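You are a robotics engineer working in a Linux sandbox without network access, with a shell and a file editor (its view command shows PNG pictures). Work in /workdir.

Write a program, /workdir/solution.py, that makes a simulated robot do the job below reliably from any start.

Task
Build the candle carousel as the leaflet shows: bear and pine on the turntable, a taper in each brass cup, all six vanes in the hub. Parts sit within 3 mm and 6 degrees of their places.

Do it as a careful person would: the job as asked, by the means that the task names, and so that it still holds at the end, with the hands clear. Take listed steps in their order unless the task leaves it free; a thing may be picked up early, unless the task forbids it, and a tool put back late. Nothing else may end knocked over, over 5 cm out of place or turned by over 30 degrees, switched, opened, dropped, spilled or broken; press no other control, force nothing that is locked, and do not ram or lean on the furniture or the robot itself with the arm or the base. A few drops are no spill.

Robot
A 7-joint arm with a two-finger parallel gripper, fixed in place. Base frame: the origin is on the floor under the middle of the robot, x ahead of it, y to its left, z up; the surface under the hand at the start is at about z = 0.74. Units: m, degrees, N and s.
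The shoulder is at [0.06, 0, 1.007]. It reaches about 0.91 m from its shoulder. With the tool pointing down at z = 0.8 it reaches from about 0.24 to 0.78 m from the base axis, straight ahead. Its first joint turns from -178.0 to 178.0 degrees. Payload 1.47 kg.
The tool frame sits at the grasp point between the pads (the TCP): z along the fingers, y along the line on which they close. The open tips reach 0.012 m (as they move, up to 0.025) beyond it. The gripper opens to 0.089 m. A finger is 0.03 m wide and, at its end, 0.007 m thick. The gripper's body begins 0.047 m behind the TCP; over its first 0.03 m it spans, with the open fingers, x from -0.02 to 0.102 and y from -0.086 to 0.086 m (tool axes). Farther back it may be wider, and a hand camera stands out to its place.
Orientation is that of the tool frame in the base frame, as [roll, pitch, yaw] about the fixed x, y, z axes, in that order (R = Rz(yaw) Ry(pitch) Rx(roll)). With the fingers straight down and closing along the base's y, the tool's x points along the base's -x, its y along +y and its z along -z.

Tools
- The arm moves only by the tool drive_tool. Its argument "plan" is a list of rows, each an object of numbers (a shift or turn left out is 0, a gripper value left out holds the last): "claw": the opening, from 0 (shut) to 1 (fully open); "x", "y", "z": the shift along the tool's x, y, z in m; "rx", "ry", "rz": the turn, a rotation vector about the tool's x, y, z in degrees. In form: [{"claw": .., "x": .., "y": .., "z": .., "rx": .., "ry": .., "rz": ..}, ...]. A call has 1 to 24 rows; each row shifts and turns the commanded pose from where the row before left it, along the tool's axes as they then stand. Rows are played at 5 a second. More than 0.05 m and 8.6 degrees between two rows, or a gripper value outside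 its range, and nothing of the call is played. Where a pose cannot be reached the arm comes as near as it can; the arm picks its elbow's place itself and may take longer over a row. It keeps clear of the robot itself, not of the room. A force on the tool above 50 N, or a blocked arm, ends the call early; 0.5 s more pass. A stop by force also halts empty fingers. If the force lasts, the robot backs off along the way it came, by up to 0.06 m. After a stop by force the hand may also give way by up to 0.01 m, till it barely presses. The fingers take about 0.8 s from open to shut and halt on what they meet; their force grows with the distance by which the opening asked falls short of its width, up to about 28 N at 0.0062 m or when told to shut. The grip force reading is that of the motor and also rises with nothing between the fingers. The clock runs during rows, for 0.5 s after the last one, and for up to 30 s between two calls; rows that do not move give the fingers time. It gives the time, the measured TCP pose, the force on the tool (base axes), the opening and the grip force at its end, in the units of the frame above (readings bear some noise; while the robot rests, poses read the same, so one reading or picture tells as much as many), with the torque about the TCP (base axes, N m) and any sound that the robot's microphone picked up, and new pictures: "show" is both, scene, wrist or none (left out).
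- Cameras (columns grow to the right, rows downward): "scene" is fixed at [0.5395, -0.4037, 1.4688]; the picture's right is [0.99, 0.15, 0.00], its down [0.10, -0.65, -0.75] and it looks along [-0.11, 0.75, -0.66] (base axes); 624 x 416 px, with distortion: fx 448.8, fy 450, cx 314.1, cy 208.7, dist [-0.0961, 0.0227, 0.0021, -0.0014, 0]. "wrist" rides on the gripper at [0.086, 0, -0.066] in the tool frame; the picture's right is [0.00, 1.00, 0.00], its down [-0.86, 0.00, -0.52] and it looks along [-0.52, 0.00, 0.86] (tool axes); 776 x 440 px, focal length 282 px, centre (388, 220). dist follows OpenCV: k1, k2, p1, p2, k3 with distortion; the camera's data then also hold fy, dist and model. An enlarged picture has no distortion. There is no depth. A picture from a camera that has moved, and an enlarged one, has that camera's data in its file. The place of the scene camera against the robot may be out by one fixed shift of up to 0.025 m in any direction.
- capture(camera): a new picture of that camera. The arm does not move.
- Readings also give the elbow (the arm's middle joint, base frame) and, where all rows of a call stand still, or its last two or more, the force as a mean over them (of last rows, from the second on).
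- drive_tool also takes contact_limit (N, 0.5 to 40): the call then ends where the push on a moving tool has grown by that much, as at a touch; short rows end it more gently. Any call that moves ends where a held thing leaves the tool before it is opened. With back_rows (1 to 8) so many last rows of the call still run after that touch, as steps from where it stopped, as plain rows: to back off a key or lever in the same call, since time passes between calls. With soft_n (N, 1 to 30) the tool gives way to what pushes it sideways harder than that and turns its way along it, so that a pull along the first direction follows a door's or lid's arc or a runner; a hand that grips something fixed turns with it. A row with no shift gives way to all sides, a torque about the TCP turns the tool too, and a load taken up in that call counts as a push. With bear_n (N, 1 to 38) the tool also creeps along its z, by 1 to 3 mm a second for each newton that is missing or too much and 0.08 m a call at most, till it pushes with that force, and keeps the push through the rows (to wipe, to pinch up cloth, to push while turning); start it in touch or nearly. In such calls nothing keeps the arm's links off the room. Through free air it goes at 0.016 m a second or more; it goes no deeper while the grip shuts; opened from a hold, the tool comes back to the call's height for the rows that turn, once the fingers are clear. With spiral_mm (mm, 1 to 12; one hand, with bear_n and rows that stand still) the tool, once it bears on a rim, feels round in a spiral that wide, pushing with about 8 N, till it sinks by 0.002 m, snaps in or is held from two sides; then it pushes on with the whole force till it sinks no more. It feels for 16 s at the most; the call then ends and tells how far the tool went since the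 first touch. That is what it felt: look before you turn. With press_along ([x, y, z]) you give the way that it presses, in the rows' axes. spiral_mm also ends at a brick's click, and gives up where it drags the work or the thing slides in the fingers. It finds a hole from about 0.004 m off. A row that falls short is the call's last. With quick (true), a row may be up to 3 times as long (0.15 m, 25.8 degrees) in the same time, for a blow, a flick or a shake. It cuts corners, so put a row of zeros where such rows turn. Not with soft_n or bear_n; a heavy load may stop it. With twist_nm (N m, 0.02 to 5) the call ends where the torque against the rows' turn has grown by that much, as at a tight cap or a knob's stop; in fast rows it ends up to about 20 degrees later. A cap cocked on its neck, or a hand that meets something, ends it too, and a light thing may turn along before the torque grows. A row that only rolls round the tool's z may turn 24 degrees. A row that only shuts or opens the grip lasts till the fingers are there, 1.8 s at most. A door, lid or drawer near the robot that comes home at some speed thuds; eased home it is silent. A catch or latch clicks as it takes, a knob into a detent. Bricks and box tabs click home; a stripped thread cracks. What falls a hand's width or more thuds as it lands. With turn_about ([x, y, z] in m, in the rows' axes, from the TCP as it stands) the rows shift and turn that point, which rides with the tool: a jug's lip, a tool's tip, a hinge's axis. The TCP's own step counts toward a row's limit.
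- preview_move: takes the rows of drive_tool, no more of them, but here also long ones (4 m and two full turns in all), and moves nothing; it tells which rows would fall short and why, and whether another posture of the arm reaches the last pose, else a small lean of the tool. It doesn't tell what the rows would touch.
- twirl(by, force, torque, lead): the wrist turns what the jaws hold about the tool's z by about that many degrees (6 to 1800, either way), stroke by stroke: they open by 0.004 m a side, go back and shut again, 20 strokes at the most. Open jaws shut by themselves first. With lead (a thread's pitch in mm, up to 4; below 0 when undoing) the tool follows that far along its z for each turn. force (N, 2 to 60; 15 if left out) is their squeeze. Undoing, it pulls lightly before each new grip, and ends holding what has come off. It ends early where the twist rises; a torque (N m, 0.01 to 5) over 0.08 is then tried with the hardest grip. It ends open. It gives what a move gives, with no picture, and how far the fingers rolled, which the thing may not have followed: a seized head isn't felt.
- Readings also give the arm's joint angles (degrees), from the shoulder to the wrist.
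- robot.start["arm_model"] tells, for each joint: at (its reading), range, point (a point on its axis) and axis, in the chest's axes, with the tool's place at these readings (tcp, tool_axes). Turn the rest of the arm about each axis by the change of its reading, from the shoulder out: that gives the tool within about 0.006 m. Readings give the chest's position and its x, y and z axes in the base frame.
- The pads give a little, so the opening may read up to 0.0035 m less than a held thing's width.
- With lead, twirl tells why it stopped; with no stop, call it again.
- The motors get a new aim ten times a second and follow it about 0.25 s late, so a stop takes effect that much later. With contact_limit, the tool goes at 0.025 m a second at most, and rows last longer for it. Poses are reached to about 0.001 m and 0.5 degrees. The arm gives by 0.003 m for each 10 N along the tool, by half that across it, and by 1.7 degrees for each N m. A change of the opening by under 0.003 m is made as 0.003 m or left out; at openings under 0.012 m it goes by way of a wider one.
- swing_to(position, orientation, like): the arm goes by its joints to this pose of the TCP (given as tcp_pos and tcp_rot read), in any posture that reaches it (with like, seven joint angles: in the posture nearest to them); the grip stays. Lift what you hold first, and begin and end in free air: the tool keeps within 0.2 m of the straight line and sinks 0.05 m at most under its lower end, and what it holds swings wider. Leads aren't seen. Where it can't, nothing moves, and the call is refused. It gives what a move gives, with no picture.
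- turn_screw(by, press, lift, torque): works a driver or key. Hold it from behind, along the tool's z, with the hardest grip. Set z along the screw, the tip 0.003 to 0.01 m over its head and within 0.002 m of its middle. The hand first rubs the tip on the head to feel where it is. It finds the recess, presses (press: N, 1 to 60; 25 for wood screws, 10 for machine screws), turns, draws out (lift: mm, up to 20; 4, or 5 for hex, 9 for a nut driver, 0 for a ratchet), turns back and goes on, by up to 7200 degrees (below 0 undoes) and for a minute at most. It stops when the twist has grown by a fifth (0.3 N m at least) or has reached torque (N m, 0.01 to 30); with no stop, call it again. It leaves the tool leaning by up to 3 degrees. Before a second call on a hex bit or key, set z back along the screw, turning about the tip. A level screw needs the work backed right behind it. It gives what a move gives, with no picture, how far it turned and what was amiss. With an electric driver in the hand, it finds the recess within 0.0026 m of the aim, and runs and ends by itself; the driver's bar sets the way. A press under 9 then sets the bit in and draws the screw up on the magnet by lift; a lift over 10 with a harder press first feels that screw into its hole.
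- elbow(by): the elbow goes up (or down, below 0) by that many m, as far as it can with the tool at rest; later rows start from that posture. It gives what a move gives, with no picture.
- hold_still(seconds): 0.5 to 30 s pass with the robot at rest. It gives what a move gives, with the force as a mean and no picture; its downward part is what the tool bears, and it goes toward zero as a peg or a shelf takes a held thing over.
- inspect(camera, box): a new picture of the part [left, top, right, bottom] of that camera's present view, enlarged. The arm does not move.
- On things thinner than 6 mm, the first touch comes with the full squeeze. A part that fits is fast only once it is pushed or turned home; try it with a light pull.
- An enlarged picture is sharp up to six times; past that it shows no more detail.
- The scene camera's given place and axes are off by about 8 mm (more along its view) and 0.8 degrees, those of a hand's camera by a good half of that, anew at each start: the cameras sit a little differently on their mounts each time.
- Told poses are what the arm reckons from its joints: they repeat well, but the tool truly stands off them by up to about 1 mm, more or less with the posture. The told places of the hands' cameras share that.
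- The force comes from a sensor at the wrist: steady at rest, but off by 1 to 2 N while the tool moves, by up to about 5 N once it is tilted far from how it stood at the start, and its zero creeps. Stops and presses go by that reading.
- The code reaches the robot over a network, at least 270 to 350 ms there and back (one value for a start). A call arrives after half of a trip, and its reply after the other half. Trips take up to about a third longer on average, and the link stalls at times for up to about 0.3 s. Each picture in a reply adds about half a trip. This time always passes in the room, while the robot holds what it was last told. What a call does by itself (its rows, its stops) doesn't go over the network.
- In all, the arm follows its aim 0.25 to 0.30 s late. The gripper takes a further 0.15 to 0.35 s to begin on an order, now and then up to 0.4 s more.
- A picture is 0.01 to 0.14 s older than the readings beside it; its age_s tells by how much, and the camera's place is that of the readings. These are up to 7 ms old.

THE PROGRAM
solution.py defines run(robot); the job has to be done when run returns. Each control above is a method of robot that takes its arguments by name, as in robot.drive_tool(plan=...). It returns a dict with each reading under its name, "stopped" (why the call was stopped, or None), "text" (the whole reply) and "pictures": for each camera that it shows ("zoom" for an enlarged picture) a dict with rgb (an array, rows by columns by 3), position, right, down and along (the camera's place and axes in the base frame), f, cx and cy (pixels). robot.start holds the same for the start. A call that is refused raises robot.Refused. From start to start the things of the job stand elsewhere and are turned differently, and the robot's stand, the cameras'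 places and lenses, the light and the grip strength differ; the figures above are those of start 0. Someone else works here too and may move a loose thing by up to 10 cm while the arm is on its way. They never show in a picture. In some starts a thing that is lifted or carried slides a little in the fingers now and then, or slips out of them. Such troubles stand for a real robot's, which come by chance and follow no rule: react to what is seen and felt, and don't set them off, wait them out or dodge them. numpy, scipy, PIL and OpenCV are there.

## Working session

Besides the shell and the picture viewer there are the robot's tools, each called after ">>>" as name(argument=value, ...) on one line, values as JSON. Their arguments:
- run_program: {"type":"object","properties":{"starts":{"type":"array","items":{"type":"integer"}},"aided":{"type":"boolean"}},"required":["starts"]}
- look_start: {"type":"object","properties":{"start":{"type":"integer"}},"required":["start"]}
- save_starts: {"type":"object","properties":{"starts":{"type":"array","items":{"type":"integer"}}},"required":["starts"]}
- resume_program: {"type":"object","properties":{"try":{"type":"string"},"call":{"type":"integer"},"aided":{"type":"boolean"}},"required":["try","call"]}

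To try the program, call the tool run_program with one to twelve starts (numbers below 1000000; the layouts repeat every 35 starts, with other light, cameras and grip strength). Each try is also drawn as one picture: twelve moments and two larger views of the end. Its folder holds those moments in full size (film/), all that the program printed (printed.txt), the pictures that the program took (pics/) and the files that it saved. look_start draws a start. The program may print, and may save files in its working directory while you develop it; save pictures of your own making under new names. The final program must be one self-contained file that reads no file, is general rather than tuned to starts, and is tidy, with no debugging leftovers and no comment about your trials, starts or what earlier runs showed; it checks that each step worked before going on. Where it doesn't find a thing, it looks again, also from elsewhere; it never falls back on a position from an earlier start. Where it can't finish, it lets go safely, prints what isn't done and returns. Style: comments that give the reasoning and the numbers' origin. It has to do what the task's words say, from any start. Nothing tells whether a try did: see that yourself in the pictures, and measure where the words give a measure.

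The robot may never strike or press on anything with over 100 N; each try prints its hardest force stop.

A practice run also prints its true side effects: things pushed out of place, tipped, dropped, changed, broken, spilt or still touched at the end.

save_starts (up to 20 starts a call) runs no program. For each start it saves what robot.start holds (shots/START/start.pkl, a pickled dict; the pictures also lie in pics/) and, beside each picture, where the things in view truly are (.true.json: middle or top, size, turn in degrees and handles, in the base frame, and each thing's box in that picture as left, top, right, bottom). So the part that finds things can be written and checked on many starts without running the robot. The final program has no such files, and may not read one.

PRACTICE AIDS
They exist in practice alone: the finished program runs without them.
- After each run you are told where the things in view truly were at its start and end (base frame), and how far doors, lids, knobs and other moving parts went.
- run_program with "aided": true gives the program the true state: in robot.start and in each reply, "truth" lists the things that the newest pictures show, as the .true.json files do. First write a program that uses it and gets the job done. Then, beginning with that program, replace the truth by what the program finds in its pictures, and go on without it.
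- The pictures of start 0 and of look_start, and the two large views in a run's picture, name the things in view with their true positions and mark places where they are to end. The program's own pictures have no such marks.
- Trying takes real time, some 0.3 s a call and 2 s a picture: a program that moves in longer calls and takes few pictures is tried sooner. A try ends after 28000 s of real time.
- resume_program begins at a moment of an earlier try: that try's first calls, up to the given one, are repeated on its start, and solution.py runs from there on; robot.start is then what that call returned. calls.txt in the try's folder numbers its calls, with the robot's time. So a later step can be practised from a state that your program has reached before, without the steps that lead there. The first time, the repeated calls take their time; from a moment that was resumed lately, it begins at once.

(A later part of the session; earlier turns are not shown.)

```bash
cd /workdir && head -c 29000 src/70_planning.py
```

```text
# ---------------------------------------------------------------------------
# Grasps, and room for the hand
# ---------------------------------------------------------------------------

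GAP = 4 * MM        # between an open pad and the part: the looks are good to about 1 mm
STANDOFF = 45 * MM  # how far the hand stands back from a grasp, along its fingers
DETOUR = 8          # the cost of putting a part down and taking it anew; a roomy plan costs 1 or 2
# Added to the hand's boxes when planning; the fingers are measured closely, the body roughly.
PADDING = MM * np.array([0, 0.5, 1.5, 2, 2, 2, 5, 6, 6, 6, 10])[:, None, None] * [[-1], [1]]

# tool is the tool's pose in the part's frame, and hold the same once the pads have shut; a grasp
# that is not firm only serves to move a part to where it can be taken better.
Grasp = collections.namedtuple("Grasp", "tool hold width cost firm")
DOWNWARD = rot("x", 180)
FLANKS = {BEAR: (-2, 0, 33), PINE: (0, 0, 34)}  # the middle of each figure's flat sides (mm)


def padded_boxes(opening):
    boxes = hand_boxes(opening)
    return np.where(boxes == 0, 0, boxes + PADDING)


def pinches(centre, frames, width, pitches, depths, sides=(0,), cost=0.0, firm=True):
    """Grasps that close along each frame's y on a point of the part (mm).

    The fingers come along the frame's z, pitched about y. depths tell how far their tips go
    past the point, the best first, and sides how far it lies off the middle of the pads.
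    """
    for frame, pitch, depth, side in itertools.product(frames, pitches, depths, sides):
        tool = (shift(*np.array(centre) * MM) @ frame @ rot("y", pitch)
                @ shift(side * MM, 0, depth * MM - fingertip(width * MM)))
        yield Grasp(tool, tool, width * MM, cost + 0.08 * (depths[0] - depth) + 0.04 * abs(side), firm)


def both_ways(frame=DOWNWARD):
    return [frame, frame @ rot("z", 180)]


def fan(*angles):
    return sorted({sign * angle for angle in angles for sign in (1, -1)}, key=abs)


def vane_grasps():
    rolls = fan(0, 8, 16, 24, 32, 44, 56, 66, 80, 90, 100, 120, 135, 150, 165) + [180]
    # With the peg towards the camera, it and its socket are seen as it goes in.
    for frame, cost in zip(both_ways(), (2.5, 0.0)):
        for roll, x in itertools.product(rolls, (20, 24, 14)):
            # The pads turn the shank flat from 10 degrees off; beyond, it jams on its corners.
            width = np.abs(rot("x", roll)[1, 1:3]) @ (7.8, 12)
            askew = np.sqrt(abs(wrap(roll, 90)) / 4) + 1.5 * (abs(roll) > 45) + abs(20 - x) / 30
            for grasp in pinches((x, 0, 6), [rot("x", roll) @ frame], width, fan(0, 8, 16, 28, 42),
                                 (3.5, 2, 0.5), cost=cost + askew, firm=abs(roll) < 10):
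                yield grasp._replace(hold=rolled(-roll * grasp.firm) @ grasp.tool)
    yield from pinches((0, 0, -7.5), both_ways(rot("z", 90)), 8, fan(0, 20, 40, 60), (5, 2),
                       (0, 7, -7), cost=3, firm=False)


def squared(tool, opening):
    """The hold on a vane's shank once the pads have shut. The opening tells whether they have turned
    it flat on its sides (7.8 mm) or on its top and bottom (11.7 mm)."""
    roll = wrap(np.degrees(np.arctan2(tool[2, 1], tool[1, 1])), 180)
    if opening < 8.5 * MM:
        return rolled(-roll) @ tool
    return rolled(np.copysign(90, roll) - roll) @ tool if opening < 12.2 * MM and abs(roll) > 50 else tool


def upright_grasps(kind):
    around, sides = [spin @ DOWNWARD for spin in spins(20, 360)], (0, 7, -7)
    if kind is TURNTABLE:
        yield from pinches((0, 0, 143), around, 10, fan(0, 15, 30, 45), (6.5, 3), sides)
        yield from pinches((0, 0, 95), around, 18, fan(50, 65, 80), (10,), cost=1)
    elif kind in (BEAR, PINE):
        yield from pinches(FLANKS[kind], both_ways(), 8, fan(0, 15, 30, 40, 50, 60), (10, 5), sides)
        # Far out the fingers have to lean outward, whichever way the figure faces.
        yield from (grasp._replace(cost=grasp.cost + 6) for grasp in fallen_grasps(kind))
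    elif kind is TAPER:
        yield from pinches((0, 0, 60), around, 18, fan(0, 15, 30, 45, 60), (10, 5))
    else:
        yield from pinches((0, 0, 10), around, 56.4, fan(0, 15, 30, 45, 55, 65), (7, 3), sides)


def fallen_grasps(kind):
    """Grasps about whose closing line a fallen part can be turned up again; a figure is taken by
    its widest points, or by its flanks if it stands on edge. So near the table, tilted pads can only
    use a corner."""
    around = [spin @ DOWNWARD for spin in spins(15, 360)]
    edgewise = both_ways(rot("z", 90) @ DOWNWARD)
    centre, frames, width = {TURNTABLE: ((0, 0, 80), around, 18), TAPER: ((0, 0, 60), around, 18),
                             BEAR: ((3.7, 0, 29), edgewise, 45.6), PINE: ((0, 0, 18.5), edgewise, 38),
                             HUB: ((0, 0, 9), around, 56.4)}[kind]
    pitches = fan(*range(30, 181 if kind in (HUB, BEAR) else 106, 15))
    yield from pinches(centre, frames, width, pitches, (6, 2), (0, 10, -10), firm=kind is TAPER)
    if kind is TAPER:
        # It rolls till it meets something, which may leave only one of its ends free.
        for height in (12, 36, 70):
            yield from pinches((0, 0, height), around, 18, fan(70, 90, 110), (6, 2), (0, 10, -10), 1, False)
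    if kind in (BEAR, PINE):
        yield from pinches(FLANKS[kind], both_ways(), 8, pitches, (8, 3), (0, 10, -10), firm=False)
        # Lying crosswise far out, it can only be fetched nearer, by the rim of its foot.
        rim = [frame for roll in fan(90) for frame in both_ways(rot("x", roll))]
        yield from pinches((0, 0, 5), rim, 10, fan(0, 15, 30, 45), (-6, -8), (0, 8, -8), 4, firm=False)


def opened(grasp):
    return grasp.width + 2 * GAP


def hover_over(tool):
    """Where the hand waits for a last look: back along its fingers, and above the part."""
    return shift(z=0.02) @ tool @ shift(z=-STANDOFF)


def raised(rise, outward):
    """A shift up a part's way: straight for the 30 mm near its seat, and from there 25 mm outward,
    which keeps the hand off the turntable's shaft and collar."""
    return shift(*(rise * UP + outward * np.clip((rise - 0.03) / 2, 0, 0.025)))


@functools.lru_cache(None)
def grasps_of(kind, fallen=False):
    """The grasps in which the hand meets the part with its pads alone."""
    def blindness(grasp):
        """From 0 to 1 as the camera sees less than a fifth of the part's lowest 12 mm."""
        foot = some(kind.shape.cloud[kind.shape.cloud[:, 2] < kind.nose[2] + 12 * MM], 80)
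        bodies = [(kind.shape, np.eye(4)), (hand_shape(round(grasp.width / MM)), grasp.tool)]
        return max(0, 1 - 5 * (~hidden(foot, (grasp.tool @ MOUNT)[:3, 3], bodies)).mean())

    def fits(grasp):
        points = apply(inv(grasp.tool), kind.shape.cloud)
        points = points[points[:, 2] < 0.03]
        return (box_clearance(hand_boxes(grasp.width + 2.4 * MM), points).min() > 0.6 * MM
                and box_clearance(padded_boxes(opened(grasp))[2:], points).min() > 2 * MM)
    grasps = vane_grasps() if kind is VANE else fallen_grasps(kind) if fallen else upright_grasps(kind)
    return [grasp._replace(cost=grasp.cost + (4 * blindness(grasp) if grasp.firm else 0))
            for grasp in grasps if fits(grasp)]


def tightness(room):
    """The cost of having so little room; under 1 mm is too little."""
    return 6 * max(0, 1 - room / (6 * MM)) ** 2 if room >= MM else np.inf


def over_table(grasps, T):
    """For a part at T: the grasps that leave the hand room above the table, and what that costs."""
    lows = [apply(T @ grasp.tool, box_corners(padded_boxes(opened(grasp))))[..., 2].min() for grasp in grasps]
    return [(grasp, tightness(low - TABLE)) for grasp, low in zip(grasps, lows) if low - TABLE >= MM]


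def landings(kind, grasp):
    """The best ways to set a part so held on a level surface: (cost, side, pose over the origin).

    Its usual side is best. To keep the hand off the surface, the part may be let go leaning
    so far that it still falls onto that side, or from up to 12 mm."""
    hand, ways = apply(grasp.tool, box_corners(padded_boxes(opened(grasp))).reshape(-1, 3)), []
    for (side, rest), angle in itertools.product(enumerate(kind.rests), range(0, kind.slack + 1, 9)):
        T = pose(turn(unit(np.cross((rest @ grasp.tool)[:3, 2], -UP)) * np.radians(angle))) @ rest
        lowest, upward = (apply(T, kind.shape.corners)[:, 2].min(), (T @ grasp.tool)[2, 2])
        drop = max(0, lowest - apply(T, hand)[:, 2].min() + 3 * MM)
        if drop < 12 * MM:
            ways.append((2 * DETOUR * kind.flips[side] + angle / 15 + drop / (3 * MM) + 2 * (1 + upward), side,
                         shift(*-apply(T, kind.shape.centre)[:2], drop - lowest) @ T))
    return sorted(ways, key=lambda way: way[0])[:2]


class Space:
    """The room that the table and the things on it leave; never told as more than 40 mm.
    `swept` is the same less all that the hub's vanes may spin through."""

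    def __init__(self, scene, *but, disc=()):
        clouds = [thing.cloud for thing in scene.things if thing not in but]
        self.cloud = np.vstack([*clouds, *disc, scene.strangers, [(0, 0, 0)]])
        self.tree = cKDTree(self.cloud)
        self.swept = Space(scene, *but, disc=scene.disc()) if not disc and scene.disc() else self

    def for_hand(self, tool, opening):
        boxes, room = padded_boxes(opening), 0.04
        points = (self.cloud - tool[:3, 3]) @ tool[:3, :3]
        points = points[(points[:, 2] < 0.07) & (np.abs(points[:, 1]) < 0.13)
                        & (np.abs(points[:, 0] - 0.03) < 0.13)]
        # A thinned cloud narrows the search down to the points that can be the nearest.
        for stride, slack in ((16, 0.012), (1, 0)):
            if len(points):
                distance = box_clearance(boxes, points[::stride])
                room = min(room, distance.min())
                points = points[np.repeat(distance < room + slack + 0.02, stride)[:len(points)]]
        return min(room, apply(tool, box_corners(boxes))[..., 2].min() - TABLE)

    def for_points(self, points, radius=0.0):
        distance = self.tree.query(points, distance_upper_bound=radius + 0.04)[0].min()
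        return min(distance - radius, points[:, 2].min() - radius - TABLE, 0.04)

    def for_grasp(self, tool, grasp, rise, outward):
        """The least room as the open hand comes or goes along its fingers, and as the shut one
        comes from above or goes up."""
        moves = [(tool @ shift(z=-back), opened(grasp)) for back in (0, 0.012, 0.027, STANDOFF)]
        moves += [(hover_over(tool), opened(grasp))]
        moves += [(raised(up, outward) @ tool, grasp.width) for up in np.arange(0, rise + 0.01, 0.018)]
        room = 1.0
        for T, opening in moves:
            room = min(room, self.for_hand(T, opening))
            if room < MM:
                break
        return room

    def roofs(self, tool, grasp):
        """Whether anything may come to bar the straight way up from a grasp."""
        return any(self.swept.for_hand(shift(z=up) @ hover_over(tool), grasp.width) < 5 * MM
                   for up in (0, 0.06, 0.12))


# ---------------------------------------------------------------------------
# Choosing grasps, view points and ways
# ---------------------------------------------------------------------------

def posture_cost(joints, room):
    """Low for postures well within the joints' ranges, with elbow and forearm upright."""
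    cost = 3 * np.clip(1 - room / 20, 0, 1) ** 2 + 0.3 * (joints[:, 2] ** 2 + joints[:, 4] ** 2)
    return np.where(room < 3, np.inf, cost)


def cheapest(costs, extra, patience):
    """The index for which costs + extra(index) is least, or None, and that sum. extra is never
    below 0 and takes long to work out, so the search ends once little is left to gain."""
    choice, least = None, np.inf
    for count, index in enumerate(np.argsort(costs)[:patience]):
        if costs[index] + count / 200 >= least:
            break
        total = costs[index] + extra(index)
        if total < least:
            choice, least = index, total
    return choice, least


def lift_height(part):
    """Enough to draw a part out of whatever holds it, and to clear the low things around."""
    return 0.04 + part.kind.entry * (not part.standing)


# Where a part is to go: its pose, how far above that the way down has to be free, what the
# choice costs and, unless it is the bare table: the (parent, seat), the part's spin in the seat,
# and the direction away from the shaft.
Goal = collections.namedtuple("Goal", "pose rise cost home spin outward", defaults=(None, None, 0))
Plan = collections.namedtuple("Plan", "cost grasp goal")
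NO_PLAN = Plan(np.inf, None, None)
# How far (m) the farthest point of hand or load moves for a radian of each joint.
SWEEP = np.array([0.75, 0.75, 0.5, 0.55, 0.3, 0.35, 0.15])


class Planner:
    def __init__(self, arm, scene):
        self.arm, self.chain, self.scene = arm, arm.chain, scene
        self.shunned = []  # tool poses at which something went wrong

    @contextlib.contextmanager
    def attempt(self, tool):
        """If what is done at this tool pose meets a setback, later plans prefer other poses."""
        try:
            yield
        except Setback:
            self.shunned.append(tool)
            raise

    def bearing(self, point):
        """Azimuth and distance of a point from the shoulder."""
        x, y = point[:2] - self.chain.shoulder[:2]
        return np.degrees(np.arctan2(y, x)), np.hypot(x, y)

    def postures(self, tools):
        """Joints and costs for tool poses; fingers that point up or into the table are out."""
        joints, costs = np.zeros((len(tools), 7)), np.full(len(tools), np.inf)
        worth = (tools[:, 2, 2] < -0.1) & (tools[:, 2, 3] > TABLE - 0.02)
        if worth.any():
            joints[worth], room = self.chain.inverse(tools[worth])
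            costs[worth] = posture_cost(joints[worth], room) + 0.5 * (1 + tools[worth, 2, 2])
        for T in self.shunned:
            # Within 30 mm and 25 degrees; a turn's matrix has the trace 1 + 2 cos(angle).
            costs += 3 * ((np.linalg.norm(tools[:, :3, 3] - T[:3, 3], axis=1) < 0.03)
                          & ((tools[:, :3, :3] * T[:3, :3]).sum((1, 2)) > 2.81))
        return joints, costs

    def station_cost(self, space, tool, joints, grasp, rise, outward=0):
        """The cost of tight room around a grasp, and of the reach to the ends of its ways."""
        room = space.for_grasp(tool, grasp, rise, outward)
        if room < MM or space.for_points(self.chain.link_spheres(joints[None])[0], 0.06) < 0.01:
            return np.inf
        ends = [hover_over(tool)] + [raised(min(rise, up), outward) @ tool for up in (0.07, 0.11, 0.15)]
        costs = posture_cost(*self.chain.inverse(ends, joints))
        # Higher than 70 mm, the arm can go by its joints if it must.
        return tightness(room) + 0.5 * max(*costs[:2], min(costs.max(), 8)) + 10 * space.roofs(tool, grasp)

    def transfer(self, part, choices, most=None, held=False):
        """The best of these (grasp, goals) to take the part with, and its best goal; only the `most`
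        that promise best are tried. For a part that is held, only the goal's side counts."""
        space, grasps = Space(self.scene, part), [grasp for grasp, _ in choices]
        costs, held = np.array([grasp.cost for grasp in grasps]), held or part is self.arm.load
        if grasps and not held:
            taking, cost = self.postures(part.pose @ np.array([grasp.tool for grasp in grasps]))
            costs = costs + cost

        @functools.lru_cache(None)
        def take_cost(k):
            return 0 if held else self.station_cost(space, part.pose @ grasps[k].tool, taking[k],
                                                    grasps[k], lift_height(part))

        promise = costs + [min((goal.cost for goal in goals), default=np.inf) for _, goals in choices]
        tried = (k for k in np.argsort(promise) if promise[k] < np.inf and not (most and take_cost(k) == np.inf))
        pairs = [(k, goal) for k in itertools.islice(tried, most) for goal in choices[k][1]]
        if not pairs:
            return NO_PLAN
        puts = np.array([goal.pose @ (grasps[k].hold if goal.home else grasps[k].tool) for k, goal in pairs])
        putting, cost = self.postures(puts)

        def extra(index):
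            k, goal = pairs[index]
            if take_cost(k) == np.inf:
                return np.inf
            return take_cost(k) + self.station_cost(space, puts[index], putting[index], grasps[k],
                                                    goal.rise, goal.outward)

        index, cost = cheapest(cost + [costs[k] + goal.cost for k, goal in pairs], extra, 6000)
        return NO_PLAN if index is None else Plan(cost, grasps[pairs[index][0]], pairs[index][1])

    def plan(self, part, to_seat=True):
        """Straight to a seat if that goes well, else to a place where the part is easier to take."""
        if part is self.arm.load:
            grasps = [Grasp(inv(part.local), inv(part.local), self.arm.opening, 0, part.firm)]
        else:
            grasps = [grasp for grasp, _ in over_table(grasps_of(part.kind, lean(part.pose) > 45), part.pose)]
            if part.kind is VANE and self.scene.host(part):
                # Pads that turn the shank flat would wedge the peg in its hole.
                grasps = [grasp for grasp in grasps if abs(grasp.tool[2, 1]) < 0.05]
        seats = self.seat_goals(part.kind) if to_seat else []
        direct = self.transfer(part, [(grasp, seats) for grasp in grasps if grasp.firm])
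        if direct.cost < DETOUR:
            return direct
        spots = functools.lru_cache(None)(lambda side: self.table_spots(part, side))
        relay = self.transfer(part, [(grasp, self.table_goals(part, grasp, spots)) for grasp in grasps], 80)
        return direct if direct.cost < relay.cost + DETOUR else relay._replace(cost=relay.cost + DETOUR)

    def seat_goals(self, kind):
        """The places that the next part of this kind may take, in each turn that it may have."""
        homes, base = self.scene.open_seats(kind), self.scene.one(BASE)
        if kind is VANE:
            # As in the leaflet: every other socket first, so that the hub stays in balance.
            threes = [[home for home in homes if any(home[1] is seat for seat in SOCKETS[k::2])]
                      for k in (0, 1)]
            homes = next((three for three in threes if 0 < len(three) < 3), homes)
        top = max(thing.corners[:, 2].max() for thing in self.scene.family(base))
        step, goals = 30 if kind in (TURNTABLE, TAPER) else kind.period, []
        for (parent, seat), spin in itertools.product(homes, spins(step, 360)):
            askew = wrap(heading(spin), 180) * (kind is TURNTABLE)
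            if kind in PLAY:
                # With its rings to the arm's left and right, the turntable offers both alike; turned
                # so, the hub has no socket straight away from the arm, where the wrist's range ends.
                spin = rot("z", self.bearing(base.centre)[0] + 90 - heading(parent.pose)) @ spin
            T = parent.pose @ seat @ spin
            rise = max(top - apply(T, kind.nose)[2], kind.entry) + 0.025
            outward = unit((T - parent.pose)[:3, 3] * (1, 1, 0)) * (kind in (BEAR, PINE, TAPER))
            goals.append(Goal(T, rise, (askew / 40) ** 2, (parent, seat), spin, outward))
        return goals

    def free_spots(self, part, count=4):
        """Places well within the table, at an easy reach and far from other things."""
        cloud = Space(self.scene, part).swept.cloud
        x, y = np.meshgrid(*2 * [np.arange(-0.7, 0.7, 0.02)])
        reach, places = np.hypot(x, y).ravel(), np.c_[x.ravel(), y.ravel()] + self.chain.shoulder[:2]
        free = np.minimum(cKDTree(cloud[:, :2]).query(places)[0], -beyond(self.scene.outline, places))
        free -= np.linalg.norm((part.kind.shape.corners - part.kind.shape.centre)[:, :2], axis=1).max()
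        worth = np.minimum(free, 0.07) - 2 * (reach - 0.45) ** 2
        worth[(free < 0.02) | (reach < 0.3) | (reach > 0.68)] = -np.inf
        spots = []
        while len(spots) < count and worth.max() > -np.inf:
            spots.append((places[worth.argmax()], 20 * (0.07 - worth.max())))
            worth[np.linalg.norm(places - spots[-1][0], axis=1) < 0.08] = -np.inf
        return spots

    def table_spots(self, part, side):
        """(frame, cost) on the bare table. Best are those that leave a part on this side turned so
        that the arm can take it on from there: to its seat, or else to a better side."""
        kind, rest = part.kind, part.kind.rests[side]
        rest = shift(*-apply(rest, kind.shape.centre)[:2]) @ rest
        grasps = [grasp._replace(cost=grasp.cost + cost)
                  for grasp, cost in over_table(grasps_of(kind, side > 0), shift(z=TABLE) @ rest)]
        if side:
            onward = min(grasps, key=lambda grasp: grasp.cost + (landings(kind, grasp) or [(99,)])[0][0])
        else:
            seats = self.seat_goals(kind)
            onward = self.transfer(part, [(grasp, seats) for grasp in grasps if grasp.firm], held=True).grasp
        spots = [(shift(*place, TABLE) @ spin, cost) for place, cost in self.free_spots(part)
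                 for spin in spins(30, 360)]
        onward, space = onward or grasps[0], Space(self.scene, part)
        tools = np.reshape([frame @ rest @ onward.tool for frame, _ in spots], (-1, 4, 4))
        later = [min(cost + self.station_cost(space, tool, joints, onward, 0.05), 10)
                 for tool, joints, cost in zip(tools, *self.postures(tools))]
        # To put it back as it lies would gain nothing.
        return [(frame, cost + min(more - min(later), 8) + 8 * alike(kind, frame @ rest, part.pose, 0.03, 20))
                for (frame, cost), more in zip(spots, later)]

    def table_goals(self, part, grasp, spots):
        ways = landings(part.kind, grasp)
        if part is self.arm.load:
            # As a last resort it is put down as it hangs, with the fingers just clear of the table.
            hand = apply(self.arm.pose, box_corners(padded_boxes(opened(grasp))))
            lowest = min(hand[..., 2].min() - 3 * MM, part.corners[:, 2].min())
            ways.append((40, 0, shift(*-part.centre[:2], -lowest) @ part.pose))
        return [Goal(frame @ T, 0.05, cost + spot_cost) for cost, side, T in ways for frame, spot_cost in spots(side)]

    def stroke(self, part):
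        """The shift along the table that draws a part best into the open, and runs it into nothing."""
        space, points = Space(self.scene, part), some(part.cloud, 200)

        def crowding(offset):
            centre = part.centre + offset
            return (np.clip(1 - space.tree.query(points + offset)[0] / 0.03, 0, 1).mean()
                    + 5 * max(0, beyond(self.scene.outline, centre) + 0.08)
                    + 5 * max(0, abs(self.bearing(centre)[1] - 0.5) - 0.2))

        def depth(offset):
            return max(0, *(-shape.clearance(apply(inv(T), points + offset)).min()
                            for shape, T in self.scene.bodies(part)))

        offsets = [offset for length in (0.025, 0.045, 0.07) for offset in level(circle(length, 72), 0)]
        leeway = depth(0) + 1.5 * MM
        index, _ = cheapest(np.array([crowding(offset) + np.linalg.norm(offset) for offset in offsets]),
                            lambda k: 0 if all(depth(share * offsets[k]) < leeway
                                               for share in (1, 0.75, 0.5, 0.3, 0.15)) else np.inf, 300)
        return None if index is None or crowding(offsets[index]) >= crowding(0) else offsets[index]

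    def press_point(self, part, stroke):
        """A tool pose that sets the shut fingertips on a part over its centre of mass, where pressing
        cannot tip it, with room for the hand all along the stroke."""
        space, cloud, tools, awkward = Space(self.scene, part), part.cloud, [], []
        middle = apply(part.pose, part.kind.shape.mass_centre)
        apart = np.linalg.norm((cloud - middle)[:, :2], axis=1)
        top = np.r_[middle[:2], cloud[apart < apart.min() + 4 * MM, 2].max()]
        leans = [np.eye(4)] + [spin @ rot("y", tilt) @ inv(spin) for spin in spins(45, 360) for tilt in (20, 50)]
        pads = box_corners(hand_boxes(0)[:1]).reshape(-1, 3)
        for leaning, spin, aside in itertools.product(leans, spins(15, 360), fan(0, 4)):
            corners = apply(leaning @ spin @ DOWNWARD, pads)
            lowest = corners[corners[:, 2] < corners[:, 2].min() + 2 * MM].mean(0)
            tools.append(shift(*top - lowest) @ leaning @ spin @ shift(y=aside * MM) @ DOWNWARD)
            # Flat on the part and over its middle, the tips hold it best.
            awkward.append(lean(leaning) / 10 + abs(aside) / 8)
        joints, costs = self.postures(np.array(tools))

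        def extra(index):
            way = [shift(*share * stroke + up * UP) @ tools[index] for share, up
                   in ((0, 0), (0.25, 0), (0.5, 0), (0.75, 0), (1, 0), (0, 0.025), (0, 0.05), (1, 0.05))]
            room = min(space.for_hand(T, 0) for T in way)
            if room < MM:
                return np.inf
            postures, reach = self.chain.inverse(way, joints[index])
            if space.for_points(self.chain.link_spheres(postures).reshape(-1, 3), 0.06) < 0.01:
                return np.inf
            return tightness(room) / 2 + posture_cost(postures, reach).max()

        index, _ = cheapest(costs + awkward, extra, 600)
        return None if index is None else tools[index]

    def view_point(self, points, things, distance, earlier, turned=False):
        """A tool pose from which the camera sees the points (of these things) from
        a new side or, with turned, with the hand turned anew."""
        centre, tools, sights = (points.min(0) + points.max(0)) / 2, [], []
        rays = unit(np.array([(0, 0, 1), (0, -0.4, 1), (0.45, -0.2, 1), (-0.45, -0.2, 1)]))
        for yaw, tilt, ray, back in itertools.product(range(-150, 151, 30), (-10, 10, 30, 50), rays,
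                                                      (distance, distance + 0.08)):
            T = pointing_down(self.bearing(centre)[0] + yaw, tilt)
            sights.append((T @ MOUNT)[:3, :3] @ ray)
            tools.append(shift(*(centre - back * sights[-1] - (T @ MOUNT)[:3, 3])) @ T)
        tools, sights = np.array(tools), np.array(sights)
        joints, costs = self.postures(tools)
        costs += 0.3 * np.abs(joints - self.arm.joints).max(1) + 2.5 * (1 + sights[:, 2])
        costs[1::2] += 1
        for view in earlier:
            apart = np.arccos(np.clip(sights @ unit(centre - view.camera[:3, 3]), -1, 1))
            costs += 3 * np.clip(1 - apart / np.radians(40), 0, 1)
            costs += 4 * turned * np.clip(tools[:, :3, 0] @ view.tool[:3, 0], 0, 1)
        space, bodies, load = Space(self.scene).swept, self.scene.bodies(*things), self.arm.load
        probes, hand = some(points, 30), hand_shape(round(self.arm.opening / MM))

        def extra(index):
            tool = tools[index]
            if self.room_at(space, joints[index:index + 1])[0] < 0.035:
                return np.inf
            own = [(hand, tool)] + ([(load.kind.shape, tool @ load.local)] if load else [])
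            return 4 * hidden(probes, (tool @ MOUNT)[:3, 3], bodies + own).mean()

        index, _ = cheapest(costs, extra, 300)
        if index is None:
            raise Setback("there is no place to look from")
        return tools[index]

    def room_at(self, space, joints):
        """The room for hand, forearm and load in each posture."""
        rooms, load = [], self.arm.load
        for tool, links in zip(self.chain.forward(joints)[0], self.chain.link_spheres(joints)):
            rooms.append(min(space.for_hand(tool, self.arm.opening), space.for_points(links, 0.06)))
            if load:
                points = apply(tool @ load.local, some(load.kind.shape.cloud, 300))
                rooms[-1] = min(rooms[-1], space.for_points(points))
        return np.array(rooms)

    def above(self, joints, height, aside=(0, 0)):
        """A posture with the tool shifted aside and raised to that height, if it is lower: nearly so
        where the reach allows that, else by leaning the whole arm back at the shoulder."""
        tool = shift(*aside) @ self.chain.forward(joints[None])[0][0]
        if height < tool[2, 3] + 0.01:
            return []
        outward = unit((tool[:3, 3] - self.chain.shoulder) * (1, 1, 0))
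        found, room = self.chain.inverse([shift(*(out * outward + (height - tool[2, 3]) * UP)) @ tool
                                          for out in (0, -0.03, 0.03, -0.06, 0.06)], joints)
        leaning = np.tile(joints, (60, 1))
        leaning[:, 1] = np.linspace(joints[1], self.chain.limits[1, 0], 60)
        leaning =
```

```bash
cd /workdir && tail -c +29001 src/70_planning.py; cat src/80_lookout.py
```

```text
 leaning[self.chain.forward(leaning)[0][:, 2, 3] > height]
        return [*found[room > 1], *leaning][:1]

    def safe_height(self, start, end):
        """The tool's height for passing over all that someone might have pushed into its way."""
        track, load = self.chain.forward(np.linspace(start, end, 12))[0], self.arm.load
        own = box_corners(hand_boxes(self.arm.opening)).reshape(-1, 3)
        own = np.r_[own, apply(load.local, load.kind.shape.corners)] if load else own
        # Within 0.2 m of the track: 0.1 for the push and 0.1 for the hand.
        near = cKDTree(track[:, :2, 3])
        tops = [thing.corners[:, 2].max() for thing in self.scene.things
                if thing.kind is not LEAFLET and near.query(thing.corners[:, :2])[0].min() < 0.2]
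        return max(tops, default=TABLE) - (track[:, 2, :3] @ own.T).min() + 0.025

    def squeeze(self, way, space):
        """From 0 where a way keeps the room wanted, 30 mm and less near its ends, to 1 where it
        keeps only half of that."""
        steps = np.vstack([way[0]] + [np.linspace(a, b, 2 + int((np.abs(b - a) * SWEEP).max() / 0.02))[1:]
                                      for a, b in zip(way, way[1:])])
        track, rooms = self.chain.forward(steps)[0][:, :3, 3], self.room_at(space, steps)
        away, ends = np.linalg.norm(track[:, None] - track[[0, -1]], axis=2), rooms[[0, -1]]
        wanted = np.minimum((ends - 0.3 * np.abs(ends) + 0.1 * away).min(1), 0.03)
        return max(0, ((wanted - rooms) / (np.maximum(wanted / 2, 0) + MM)).max())

    def roomiest(self, ways, space):
        """The first of these ways that has its room, else the least squeezed, else None. If that
        can be, it also keeps clear of wherever the hub's vanes may spin."""
        best, least = None, np.inf
        for way in ways:
            squeeze = self.squeeze(way, space)
            if squeeze < 1 and space.swept is not space:
                squeeze = (squeeze + min(self.squeeze(way, space.swept), 1)) / 2
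            if squeeze < min(least, 1):
                best, least = way, squeeze
            if least < 0.05:
                break
        return best

    def ways_up(self, joints, height):
        """Ways from a posture to that height: straight up, or first aside from under the carousel."""
        tool, edges = self.chain.forward(joints[None])[0][0], self.scene.outline
        # A part that slips bounces by about half of its fall, so it rises to 0.15 m within the table.
        too_near = np.clip(edges @ (*tool[:2, 3], 1) + 0.15, 0, 0.12) if self.arm.load else np.zeros(4)
        if too_near.any():
            yield [joints, *self.above(joints, height, -too_near @ edges[:, :2])]
        yield [joints, *self.above(joints, height)]
        for base in self.scene.all(BASE):
            away = unit((tool[:3, 3] - base.centre) * (1, 1, 0))
            steps, room = self.chain.inverse([shift(*apply(rot("z", angle), length * away)) @ tool
                                              for length in (0.05, 0.1, 0.15) for angle in fan(0, 55)], joints)
            yield from ([joints, step, *self.above(step, height)] for step in steps[room > 1])

    def route(self, joints):
        """Postures to swing through: the lowest way up, over and down that is safe. Low, since a part
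        that slips falls least."""
        space = Space(self.scene)

        def over(height):
            up, down = (self.roomiest(self.ways_up(end, height), space) or [end]
                        for end in (self.arm.joints, joints))
            return up + down[::-1]

        heights = self.safe_height(self.arm.joints, joints) + np.array([0, 0.05, 0.1, 0.16, 0.24, -0.06, -0.12])
        way = self.roomiest(map(over, heights), space)
        if way is None:
            raise Setback("there is no free way for the arm")
        return [q for a, b in zip(way, way[1:]) for q in self.chain.swings(a, b)]

    def reach(self, tools, station=None):
        """Postures for tool poses and their room; near a station, in the posture planned for it."""
        return self.chain.inverse(tools, None if station is None else self.chain.inverse(station)[0])

    def travel(self, goal, station=None):
        (joints,), (room,) = self.reach(goal, station)
        if room < 0:
            raise Setback("the place is out of reach")
        for q in self.route(joints)[:-1]:
            self.arm.swing(self.chain.forward(q[None])[0][0], q)
        self.arm.swing(goal, joints)


# ---------------------------------------------------------------------------
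# Looking about with the hand camera
# ---------------------------------------------------------------------------

# The survey goes out and back, high enough to pass over the leaflet. For each sweep: the
# camera's distance from the shoulder, the tilt of the fingers, and the azimuths.
SURVEY_HEIGHT = 1.19
SWEEPS = ((0.57, 15, (100, 60, 25, -10, -50)), (0.72, 35, (-35, 0, 30, 60, 95)))
# Spreads of a held part's pose about the fingertips: level, across the pads and down. The pads centre
# it, its weight may draw it down or turn it a little, and only a knock shifts it far.
IN_HAND, KNOCKED = (1, 0.3, 2, 3, 4, 1), (6, 1, 6, 5, 15, 5)


class Lookout:
    def __init__(self, robot, planner):
        self.robot, self.planner, self.arm, self.scene = robot, planner, planner.arm, planner.scene
        self.lens, self.surveys, self.gauge_views = Lens(), 0, []
        self.first = View(robot.start["pictures"]["wrist"], self.arm.opening, self.lens)
        self.expected_hold = None

    def picture(self, points=None):
        """A picture of the whole view, or enlarged about the points (sharp up to six times)."""
        size = self.first.size
        low, high = 0 * size, size
        if points is not None:
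            pixels = self.first.project(apply(self.first.tool @ inv(self.arm.pose), points))[0]
            low, high = np.clip([pixels.min(0), pixels.max(0)], 0, size)
        half = size / 2 * np.clip(1.2 * ((high - low) / size).max(), 1 / 6, 1)
        middle = np.clip((low + high) / 2, half, size - half)
        box = np.r_[middle - half, middle + half].round().astype(int).tolist()
        reply = self.robot.inspect(camera="wrist", box=box)
        view = View(reply["pictures"]["zoom"], self.arm.opening, self.lens)
        self.arm.correct(view.tool)
        if self.arm.load:
            view.own.append(self.arm.load.body)
        return view

    def close_ups(self, things, count, distance, earlier=(), watch=False, turned=False):
        """Add pictures of the things from new sides; with watch, a whole view goes with each."""
        views, points = list(earlier), np.vstack([thing.cloud for thing in things])
        for _ in range(count):
            self.planner.travel(self.planner.view_point(points, things, distance, views, turned))
            if watch:
                views.append(self.picture())
                self.watch(views[-1])
            views.append(self.picture(points))
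        return views

    def watch(self, view):
        """Make sure that nothing in a whole view has been moved. An alarm that a survey has since
        shown to be false is not raised again."""
        for thing in self.scene.things:
            if (thing.parent is None and not self.scene.in_doubt(thing.kind, thing.pose)
                    and self.scene.left_its_place(thing, view)
                    and (thing.kind is LEAFLET or self.scene.refit(thing, [view]).support < FOUND)):
                self.scene.doubted.append((thing.kind, thing.pose))
                raise Setback(f"a {thing.kind.name} is no longer where it was")

    def overview(self):
        """Pictures of the whole table, each time from other places, and the carousel in them."""
        views, space = [], Space(self.scene).swept
        for reach, tilt, azimuths in SWEEPS:
            for azimuth in np.add(azimuths, (0, -12, 8)[self.surveys % 3]):
                tool = pointing_down(0, tilt)
                tool = (shift(*self.planner.chain.shoulder[:2], SURVEY_HEIGHT) @ rot("z", azimuth)
                        @ shift(*((reach, 0, 0) - (tool @ MOUNT)[:3, 3])) @ tool)
                joints, room = self.planner.chain.inverse(tool)
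                if room[0] > 1 and self.planner.room_at(space, joints)[0] > 0.035:
                    self.planner.travel(tool)
                    views.append(self.picture())
        self.surveys += 1
        if not views:
            raise Setback("there is no place to look from")
        if not self.gauge_views:
            self.lens.learn_hue(views)
            self.scene.outline = whole_table(views).table_outline()
        if not self.scene.find_base(whole_table(views)):
            raise Setback("the base is not to be seen")
        if self.gauge_views:
            self.audit()
        else:
            self.calibrate(views)
        return views

    def calibrate(self, distant):
        """Find the camera's true seat from the base, which is large and of known size."""
        base = self.scene.one(BASE)
        if not self.scene.all(LEAFLET):
            self.scene.search(LEAFLET, whole_table(distant), USUAL)
        # What else stands on the table is not known yet, so the hand keeps above the turntable's top.
        around = np.mgrid[-0.3:0.3:0.02, -0.3:0.3:0.02].reshape(2, -1).T
        self.scene.strangers = level(base.centre[:2] + around, TABLE + 0.13)
        near = self.close_ups([base], 4, 0.28, turned=True)
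        for _ in range(2):
            base.put(calibrate(self.lens, BASE.shape, base.pose, near + distant))
            found = best_fit(BASE, base.pose, near, [])
            base.put(found.pose)
        if found.support < 0.5:
            self.lens.correction = np.eye(4)
            self.scene.things.remove(base)
            raise Setback("the pictures of the base do not agree")
        self.gauge_views = near

    def calibrate_near(self):
        """From afar, a shift of the camera looks like a turn; close looks tell them apart."""
        base = self.scene.one(BASE)
        near = self.close_ups([base], 3, 0.13, turned=True)
        poses = [base.pose, fit(BASE.shape, base.pose, near, others=self.scene.bodies(base)).pose]
        # The earlier pictures only count if the base has not been moved since.
        views = near + self.gauge_views * bool(gap(*poses)[0] < 1.5 * MM)
        base.put(calibrate(self.lens, BASE.shape, poses[1], views, self.scene.bodies(base), NEARBY))

    def survey(self):
        """Find everything anew; what does not show from above is searched for from close by."""
        scene, first, top = self.scene, not self.gauge_views, whole_table(self.overview())
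        scene.take_stock(top)
        scene.find_strangers(top)
        if first:
            self.calibrate_near()
        for points, things in scene.hiding_places(self.arm.slips):
            if not scene.missing():
                break
            views = []
            for _ in range(3):
                self.planner.travel(self.planner.view_point(points, things, 0.28, views))
                views.append(self.picture(np.vstack([points + step for step in level(circle(0.05, 4), 0)])))
            efforts = (USUAL, ON_WOOD, FALLEN) + (() if first else (ASKEW,))
            scene.search_all(TopView(views, points.mean(0), 0.2), efforts)
            scene.find_strangers(top)

    def study(self, thing):
        """Measure a thing and its neighbours from close by; gives the pictures."""
        scene, views = self.scene, self.close_ups([thing], 2, 0.19, watch=not thing.parent)
        if thing.parent:
            scene.refit(thing.parent, views)
        found = scene.refit(thing, views)
        if found.support < SURE:
            views = self.close_ups([thing], 1, 0.19, views)
            found = scene.refit(thing, views)
        if thing.parent:
            if scene.in_its_seat(thing, found, views, 0.45):
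                return views
            scene.loosen(thing)
        if found.support < SURE:
            found = scene.reconsider(thing, found, TopView(views, thing.centre, 0.13))
        if thing not in scene.things:
            scene.doubted.append((thing.kind, thing.pose))
            raise Setback(f"the {thing.kind.name} is not where it was")
        thing.turn_least(right_way_round(thing.kind, found, views, scene.bodies(thing)).pose)
        for other in scene.things:
            if (other is not thing and not other.parent and other.kind is not LEAFLET
                    and np.linalg.norm(other.centre - thing.centre) < other.kind.shape.radius + 0.08):
                scene.refit(other, views)
        scene.adopt()
        return views

    def confirm(self, thing, views):
        """Refit the thing. The newest picture must bear it out; earlier ones only add depth."""
        self.scene.refit(thing, views)
        newest = fit(thing.kind.shape, thing.pose, views[-1:], UNMOVED, NEARBY[2:], self.scene.bodies(thing))
        if thing.kind in PLAY and thing.parent and newest.seen < GLIMPSE:
            # The hand hides it; it stands as it did if the base and all that rides on it do.
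            return (self.confirm(self.scene.one(BASE), views)
                    and all(self.scene.looks_right(rider, views) > 0.4 for rider in self.scene.children(thing)))
        if newest.support < FOUND and len(views) > 1:
            del views[:-1]
            newest = self.scene.refit(thing, views)
        return newest.support > FOUND

    def check_hold(self, view):
        """Measure how the part sits in the fingers."""
        part, tool, others = self.arm.load, self.arm.pose, self.scene.bodies()
        shape, expected = part.kind.shape, tool @ self.expected_hold
        tips = tool @ shift(z=fingertip(self.arm.opening) - 5 * MM)
        plumb = tips @ rot("y", np.degrees(np.arctan2(-tool[2, 0], -tool[2, 2])))
        del view.own[1:]
        # A vane's shank may have stayed on its corners, or have come flat since.
        fits = [fit(shape, expected @ rolled(roll), [view], IN_HAND, FROM_AFAR[1:], others, plumb)
                for roll in (fan(0, 8) if part.kind is VANE else [0])]
        found = max(fits, key=lambda other: merit(other) + 0.04 * (other is fits[0]))
        if found.seen < 0.08:
            found = Fit(expected, 1.0, 0.0)  # too little shows to know better
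        # A slide down is mostly along the line of sight, where a fit needs a start near the truth.
        slid = fit(shape, shift(z=-4 * MM) @ expected, [view], IN_HAND, FROM_AFAR[1:], others, plumb)
        if merit(slid) > found.support + 0.1:
            found, self.expected_hold = slid, inv(tool) @ slid.pose
        if found.support < FOUND:
            knocked = max((fit(shape, tips @ rot("y", pivoted) @ inv(tips) @ expected, [view], KNOCKED,
                               FROM_AFAR, others, plumb) for pivoted in fan(0, 12, 24)), key=merit)
            # With more freedom a fit always gains a little, so it has to gain clearly.
            if knocked.support > found.support + 0.2:
                found, self.expected_hold = knocked, inv(tool) @ knocked.pose
        if found.support < FOUND / 2:
            self.arm.wait()
            raise Setback(f"the {part.kind.name} does not sit in the fingers as it should")
        part.put(found.pose)
        view.own.append(part.body)

    def came_along(self, thing, view, motion):
        """Whether the picture shows the thing moved by the hand's motion rather than left behind."""
        left, moved = (merit(fit(thing.kind.shape, T, [view], IN_SEAT, FROM_AFAR[1:]))
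                       for T in (thing.pose, motion @ thing.pose))
        return moved > max(left + 0.15, FOUND)

    def find_carousel(self, carrier):
        """Find the carousel again from above it, with a part in the hand. If the hand hides the carrier
        of that part's seat, it is measured from the side."""
        base, view = self.scene.one(BASE), self.picture()
        self.check_hold(view)
        if self.scene.refit(base, [view]).support < 0.5:
            self.scene.find_base(TopView([view], base.centre, 0.25))
            if self.scene.refit(base, [view]).support < 0.5:
                self.overview()
                return
        seen = {thing: self.scene.refit(thing, [view]).seen
                for thing in self.scene.family(base) if thing.kind in PLAY}
        if seen.get(carrier, 1) < GLIMPSE:
            views = self.close_ups([carrier], 2, 0.2)
            for thing in (base, *seen):
                self.scene.refit(thing, views)

    def audit(self):
        """Look at the carousel from three sides; a part that is not in its seat is loose again."""
        base, *parts = self.scene.family(self.scene.one(BASE))
        views = self.close_ups([base, *parts], 3, 0.33)
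        if self.scene.refit(base, views).support < FOUND:
            raise Setback("the base is not where it was")
        for part in parts:
            if part.parent and not self.scene.in_its_seat(part, self.scene.refit(part, views), views, 0.7):
                self.study(part)


def whole_table(views):
    """A top view of all that the arm can reach in front of it and to its sides."""
    return TopView(views, (0.4, 0.1), 0.95)
```

```bash
cd /workdir && cat src/90_builder.py
```

```text
# ---------------------------------------------------------------------------
# Building
# ---------------------------------------------------------------------------

# The force reading is off by 1 to 2 N on the move, so a touch counts from twice that.
TOUCH = 4
# Where to try (mm, along and across the camera's line of sight) if a part lands on its seat's
# rim: the tightest fit, a figure's, has 1.3 mm of play, and a picture tells least along its sight.
TRIES = ((0, 0), (0, 0), (1.3, 0), (-1.3, 0), (0, 1.3), (0, -1.3), (2.6, 0), (-2.6, 0))
# Thirteen parts, some taken twice, and room for mishaps; so many rounds in vain end the work.
ROUNDS, PATIENCE = 60, 12


class Builder:
    def __init__(self, robot):
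        self.arm, self.scene = Arm(robot), Scene()
        self.planner = Planner(self.arm, self.scene)
        self.lookout = Lookout(robot, self.planner)

    def build(self):
        """Work through the leaflet; after any setback, look at everything anew."""
        known, idle = False, 0
        for _ in range(ROUNDS):
            idle += 1
            if idle > PATIENCE:
                return
            try:
                if self.arm.load:
                    self.deliver(to_seat=False)
                if not known:
                    self.rise()
                    self.lookout.survey()
                    known = True
                if self.scene.undone():
                    idle *= not self.advance(self.scene.undone()[0])
                    continue
                self.lookout.audit()
                if not self.scene.undone():
                    return
            except Setback as setback:
                print(f"Setback: {setback}.")
                known = False

    def rise(self):
        """Lift the empty hand to the survey's height, in the upright posture that plans count on."""
        arm, chain = self.arm, self.arm.chain
        if not self.scene.things:
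            arm.move(shift(z=max(0, 1.1 - arm.aim[2, 3])) @ arm.aim)
        azimuth = self.planner.bearing(arm.pose[:3, 3])[0]
        tool = (shift(*chain.shoulder[:2], 1.1) @ rot("z", azimuth) @ shift(0.45)
                @ pointing_down(np.clip(-np.degrees(arm.joints[6]), -120, 120)))
        if self.scene.things:
            self.planner.travel(tool)
        else:
            arm.swing(tool, chain.inverse(tool)[0][0])
        # Nearly shut, the fingers hide the least of the picture.
        arm.grip(0.02)

    def advance(self, kind):
        """Move one part for this step. Tells whether it is now built in."""
        part = self.choose(kind)
        views = self.lookout.study(part)
        if not part.parent:
            plan = self.planner.plan(part, to_seat=part.kind is kind)
            if plan.grasp is None:
                self.drag(part, views)
                return False
            tool = part.pose @ plan.grasp.tool
            with self.planner.attempt(tool):
                self.take(part, plan.grasp, views)
                self.deliver(to_seat=part.kind is kind)
            if plan.goal.home and not part.parent:
                self.planner.shunned.append(tool)
        return part.parent is not None

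    def choose(self, kind):
        """The part of this kind that is easiest to take, or else another that is in its way."""
        parts = self.scene.loose(kind)
        if not parts:
            raise Setback(f"no loose {kind.name} is to be seen")
        free = [part for part in parts if not self.scene.lying_on(part)]
        plans, space = [self.planner.plan(part) for part in free], Space(self.scene, *free)
        # What the hub's vanes will come to hang over goes first.
        costs = [plan.cost - 100 * bool(plan.grasp and space.roofs(part.pose @ plan.grasp.tool, plan.grasp))
                 for part, plan in zip(free, plans)]
        if min(costs, default=np.inf) < np.inf:
            return free[np.argmin(costs)]
        # Clear away what lies on them, else draw one out from under it, else make room beside them.
        tree = cKDTree(np.vstack([part.cloud for part in parts]))
        near = [other for step in STEPS if step is not kind for other in self.scene.loose(step)
                if tree.query(other.cloud)[0].min() < 0.04]
        covers = [cover for part in parts for cover in self.scene.lying_on(part)]
        return next((part for part in covers + parts + near
                     if self.planner.plan(part, to_seat=part.kind is kind).grasp),
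                    min(covers + parts, key=lambda part: bool(self.scene.host(part))))

    def drag(self, part, views):
        """Draw a part that leaves the pads no room into the open, with the fingertips pressed on it."""
        arm, name = self.arm, part.kind.name
        stroke = None if self.scene.host(part) else self.planner.stroke(part)
        tool = None if stroke is None else self.planner.press_point(part, stroke)
        if tool is None:
            raise Setback(f"there is no way to take the {name}")
        arm.grip(0)
        with self.planner.attempt(tool):
            self.planner.travel(shift(z=0.05) @ tool, tool)
            before = part.centre
            views.append(self.lookout.picture(part.corners))
            if not self.lookout.confirm(part, views) or np.linalg.norm(part.centre - before) > 3 * MM:
                raise Setback(f"the {name} is not where it was")
            try:
                arm.move(shift(z=6 * MM) @ tool, 5 * MM, contact_limit=TOUCH)
                arm.move(shift(z=-3 * MM) @ tool, MM, contact_limit=TOUCH / 2)
                arm.move(shift(*stroke) @ arm.aim, 4 * MM, bear_n=TOUCH, press_along=(-tool[2, :3]).tolist())
            finally:
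                arm.move(shift(z=0.05) @ arm.aim, 0.01)
        part.put(shift(*stroke) @ part.pose)

    def take(self, part, grasp, views):
        arm, name, planned = self.arm, part.kind.name, part.pose @ grasp.tool
        arm.grip(opened(grasp))
        self.planner.travel(hover_over(planned), planned)
        views.append(self.lookout.picture(part.corners))
        if not self.lookout.confirm(part, views) or gap(planned, part.pose @ grasp.tool)[0] > 6 * MM:
            raise Setback(f"the {name} is not where it was")
        tool = part.pose @ grasp.tool
        arm.move(tool @ shift(z=-STANDOFF))
        arm.move(tool, 5 * MM, contact_limit=1.5 * TOUCH)
        miss = (inv(arm.pose) @ tool)[:3, 3]
        if np.linalg.norm(miss) > 2.5 * MM:
            self.draw_back(tool)
            raise Setback(f"something was in the way to the {name}")
        arm.grip(0)
        if not 0.55 * grasp.width < arm.opening < grasp.width + 2.5 * MM:
            arm.grip(max(opened(grasp), arm.opening + GAP))
            self.draw_back(tool)
            raise Setback(f"the fingers did not shut on the {name}")
        by_shank = part.kind is VANE and abs(grasp.tool[0, 1]) < 0.5
        hold = shift(miss[0], 0, miss[2]) @ inv(squared(grasp.tool, arm.opening) if by_shank else grasp.tool)
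        self.lift(part, hold)
        # A vane only stays put in the fingers within about 11 degrees of flat on its shank.
        part.firm = grasp.firm and (part.kind is not VANE or abs(part.local[1, 1]) > 0.98)

    def lift(self, part, hold):
        """Lift a part that has just been gripped, and see that it alone has come up."""
        arm, host, rise = self.arm, self.scene.host(part), shift(z=lift_height(part))
        gripped = eased = arm.aim
        if host and part.kind is VANE:
            # Its blade's weight cocks the peg by 5 degrees; set upright, it slides out freely.
            peg = part.pose @ shift(z=-6 * MM)
            eased = peg @ rot("y", -4) @ inv(peg) @ gripped
        self.scene.things.remove(part)
        part.parent, part.local, part.firm = arm, hold, False
        arm.load, self.lookout.expected_hold = part, hold
        if not arm.follow([eased, *between(eased, rise @ eased, 5 * MM)], contact_limit=2.5 * TOUCH):
            view = self.lookout.picture(part.corners)
            self.lookout.check_hold(view)
            if not (host and self.lookout.came_along(host, view, rise @ eased @ inv(gripped))):
                return
        arm.move(gripped, 3 * MM, contact_limit=TOUCH)
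        self.let_go()
        raise Setback(f"the {part.kind.name} is caught on something")

    def draw_back(self, tool):
        """Back along the fingers and then up, as far as the arm reaches."""
        poses = np.array([*between(self.arm.aim, tool @ shift(z=-STANDOFF), 8 * MM), hover_over(tool)])
        self.arm.follow(poses[self.arm.chain.inverse(poses, self.arm.joints)[1] > -90])

    def let_go(self, parent=None, seat=None):
        part, self.arm.load = self.arm.load, None
        part.attach(parent, seat)
        self.scene.things.append(part)
        self.arm.grip(self.arm.opening + 2 * GAP)
        self.draw_back(self.arm.aim)

    def deliver(self, to_seat):
        """Bring the held part to a seat, planning anew whenever that has moved; else put it down."""
        part = self.arm.load
        for count in range(6):
            goal = self.planner.plan(part, to_seat and count < 5).goal
            if goal is None:
                raise Setback(f"there is no place for the {part.kind.name}")
            tool = goal.pose @ inv(part.local)
            with self.planner.attempt(tool):
                if goal.home is None:
                    return self.put_down(tool, goal.rise)
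                if self.approach(goal):
                    return self.insert(goal)
            if nearly(tool, self.over(goal, 0)):
                self.planner.shunned.append(tool)

    def put_down(self, tool, rise):
        part = self.arm.load
        self.planner.travel(shift(z=rise) @ tool, tool)
        self.arm.move(shift(z=-MM) @ tool, 2.5 * MM, contact_limit=TOUCH)
        self.let_go()
        # It now falls onto the side that is nearest to how it was held, keeping its heading.
        rest = max(part.kind.rests, key=lambda T: T[2, :3] @ part.pose[2, :3])
        rest = rot("z", heading(part.pose @ inv(rest))) @ rest
        part.put(shift(*(part.centre - apply(rest, part.kind.shape.centre))[:2], TABLE) @ rest)

    def place_of(self, goal):
        """The goal's pose as its parent now stands."""
        return goal.home[0].pose @ goal.home[1] @ goal.spin

    def over(self, goal, rise):
        """The tool pose that holds the part so high over its seat."""
        place = self.place_of(goal)
        along_seat = min(rise, self.arm.load.kind.entry)
        return (raised(rise, goal.outward) @ shift(z=-along_seat) @ place @ shift(z=along_seat)
                @ inv(self.arm.load.local))

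    def aim_at(self, goal, views):
        """Look at the part and its seat together. Tells whether both are still as planned."""
        part, parent = self.arm.load, goal.home[0]
        around = np.linalg.norm(parent.cloud - goal.pose[:3, 3], axis=1) < part.kind.shape.radius + 0.045
        views.append(self.lookout.picture(np.r_[part.corners, parent.cloud[around]]))
        before = self.over(goal, 0)
        self.lookout.check_hold(views[-1])
        return self.lookout.confirm(parent, views) and nearly(before, self.over(goal, 0))

    def approach(self, goal):
        """Come down over the seat in stages, with a look at each: someone may move the carousel.
        Tells whether the part now hangs just over its seat."""
        arm, low, planned = self.arm, self.arm.load.kind.entry + 0.01, self.over(goal, 0)
        rises = np.linspace(goal.rise, low, 2 + int((goal.rise - low) / 0.07))
        rises = rises[self.planner.reach([self.over(goal, rise) for rise in rises], planned)[1] > 1]
        if not len(rises):
            return False
        high, views = self.over(goal, rises[0]), []
        self.planner.travel(high, planned)
        self.lookout.find_carousel(goal.home[0])
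        if not nearly(planned, self.over(goal, 0)):
            return False
        if not nearly(high, arm.pose):
            self.planner.travel(high, planned)
        for rise in rises:
            blocked = rise < rises[0] and arm.move(self.over(goal, rise), 5 * MM, contact_limit=TOUCH)
            if blocked or not self.aim_at(goal, views):
                arm.move(high, 0.02)
                self.lookout.find_carousel(goal.home[0])
                return False
        return True

    def insert(self, goal):
        """Lower the part into its seat by touch, let go, and see that it sits there."""
        arm, part, (parent, seat) = self.arm, self.arm.load, goal.home
        entry, sight = part.kind.entry, rot("z", heading(arm.pose))
        for along, across in TRIES:
            aside = shift(*apply(sight, (along * MM, across * MM, 0)))
            arm.settle(aside @ self.over(goal, entry + 3 * MM))
            # Rows of 1.5 mm go at 7.5 mm/s; a stop comes 0.25 s late, which adds about 6 N.
            down = (self.over(goal, -2 * MM) - self.over(goal, entry + 3 * MM))[:3, 3]
            arm.move(shift(*down) @ arm.aim, 1.5 * MM, contact_limit=TOUCH)
            # On the rim, the part would stand as high as its entry: 5.7 mm for a figure, more for others.
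            if (inv(self.place_of(goal)) @ part.pose)[2, 3] < max(2.8 * MM, entry / 3):
                break
            arm.move(self.over(goal, entry + 0.01), 4 * MM)
            if not self.aim_at(goal, []):
                arm.move(shift(z=0.02) @ arm.aim, 0.01)
                raise Setback(f"the seat of the {part.kind.name} has moved")
        else:
            raise Setback(f"the {part.kind.name} does not go into its seat")
        part.put(self.place_of(goal))
        self.let_go(parent, seat)
        views = [self.lookout.picture(np.r_[part.corners, apply(part.pose, level(circle(0.045, 8), 0))])]
        self.scene.refit(parent, views)
        if self.scene.refit(part, views).support < 0.55 or not part.sits_in(parent, seat):
            self.lookout.study(part)

    def finish(self):
        """Leave the hand empty and clear of everything, and tell what is not done."""
        for step in (self.lower_load, self.rise):
            try:
                step()
            except Setback as setback:
                print(f"Setback: {setback}.")
        undone = [kind.name for kind in self.scene.undone()]
        print(f"Not built in: {', '.join(undone)}." if undone else "The carousel is built.")

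    def lower_load(self):
        """Put a part that is still held on the table, or at least lower it onto what is below."""
        try:
            if self.arm.load:
                self.deliver(to_seat=False)
        finally:
            if self.arm.load:
                drop = self.arm.load.corners[:, 2].min() - TABLE
                self.arm.move(shift(z=-drop) @ self.arm.aim, 3 * MM, contact_limit=TOUCH)
                self.let_go()


def nearly(A, B):
    """Whether a tool pose is so near to another that the room planned for it still holds."""
    return bool(np.all(np.less(gap(A, B), (8 * MM, 8))))


def run(robot):
    builder = Builder(robot)
    builder.build()
    builder.finish()
```

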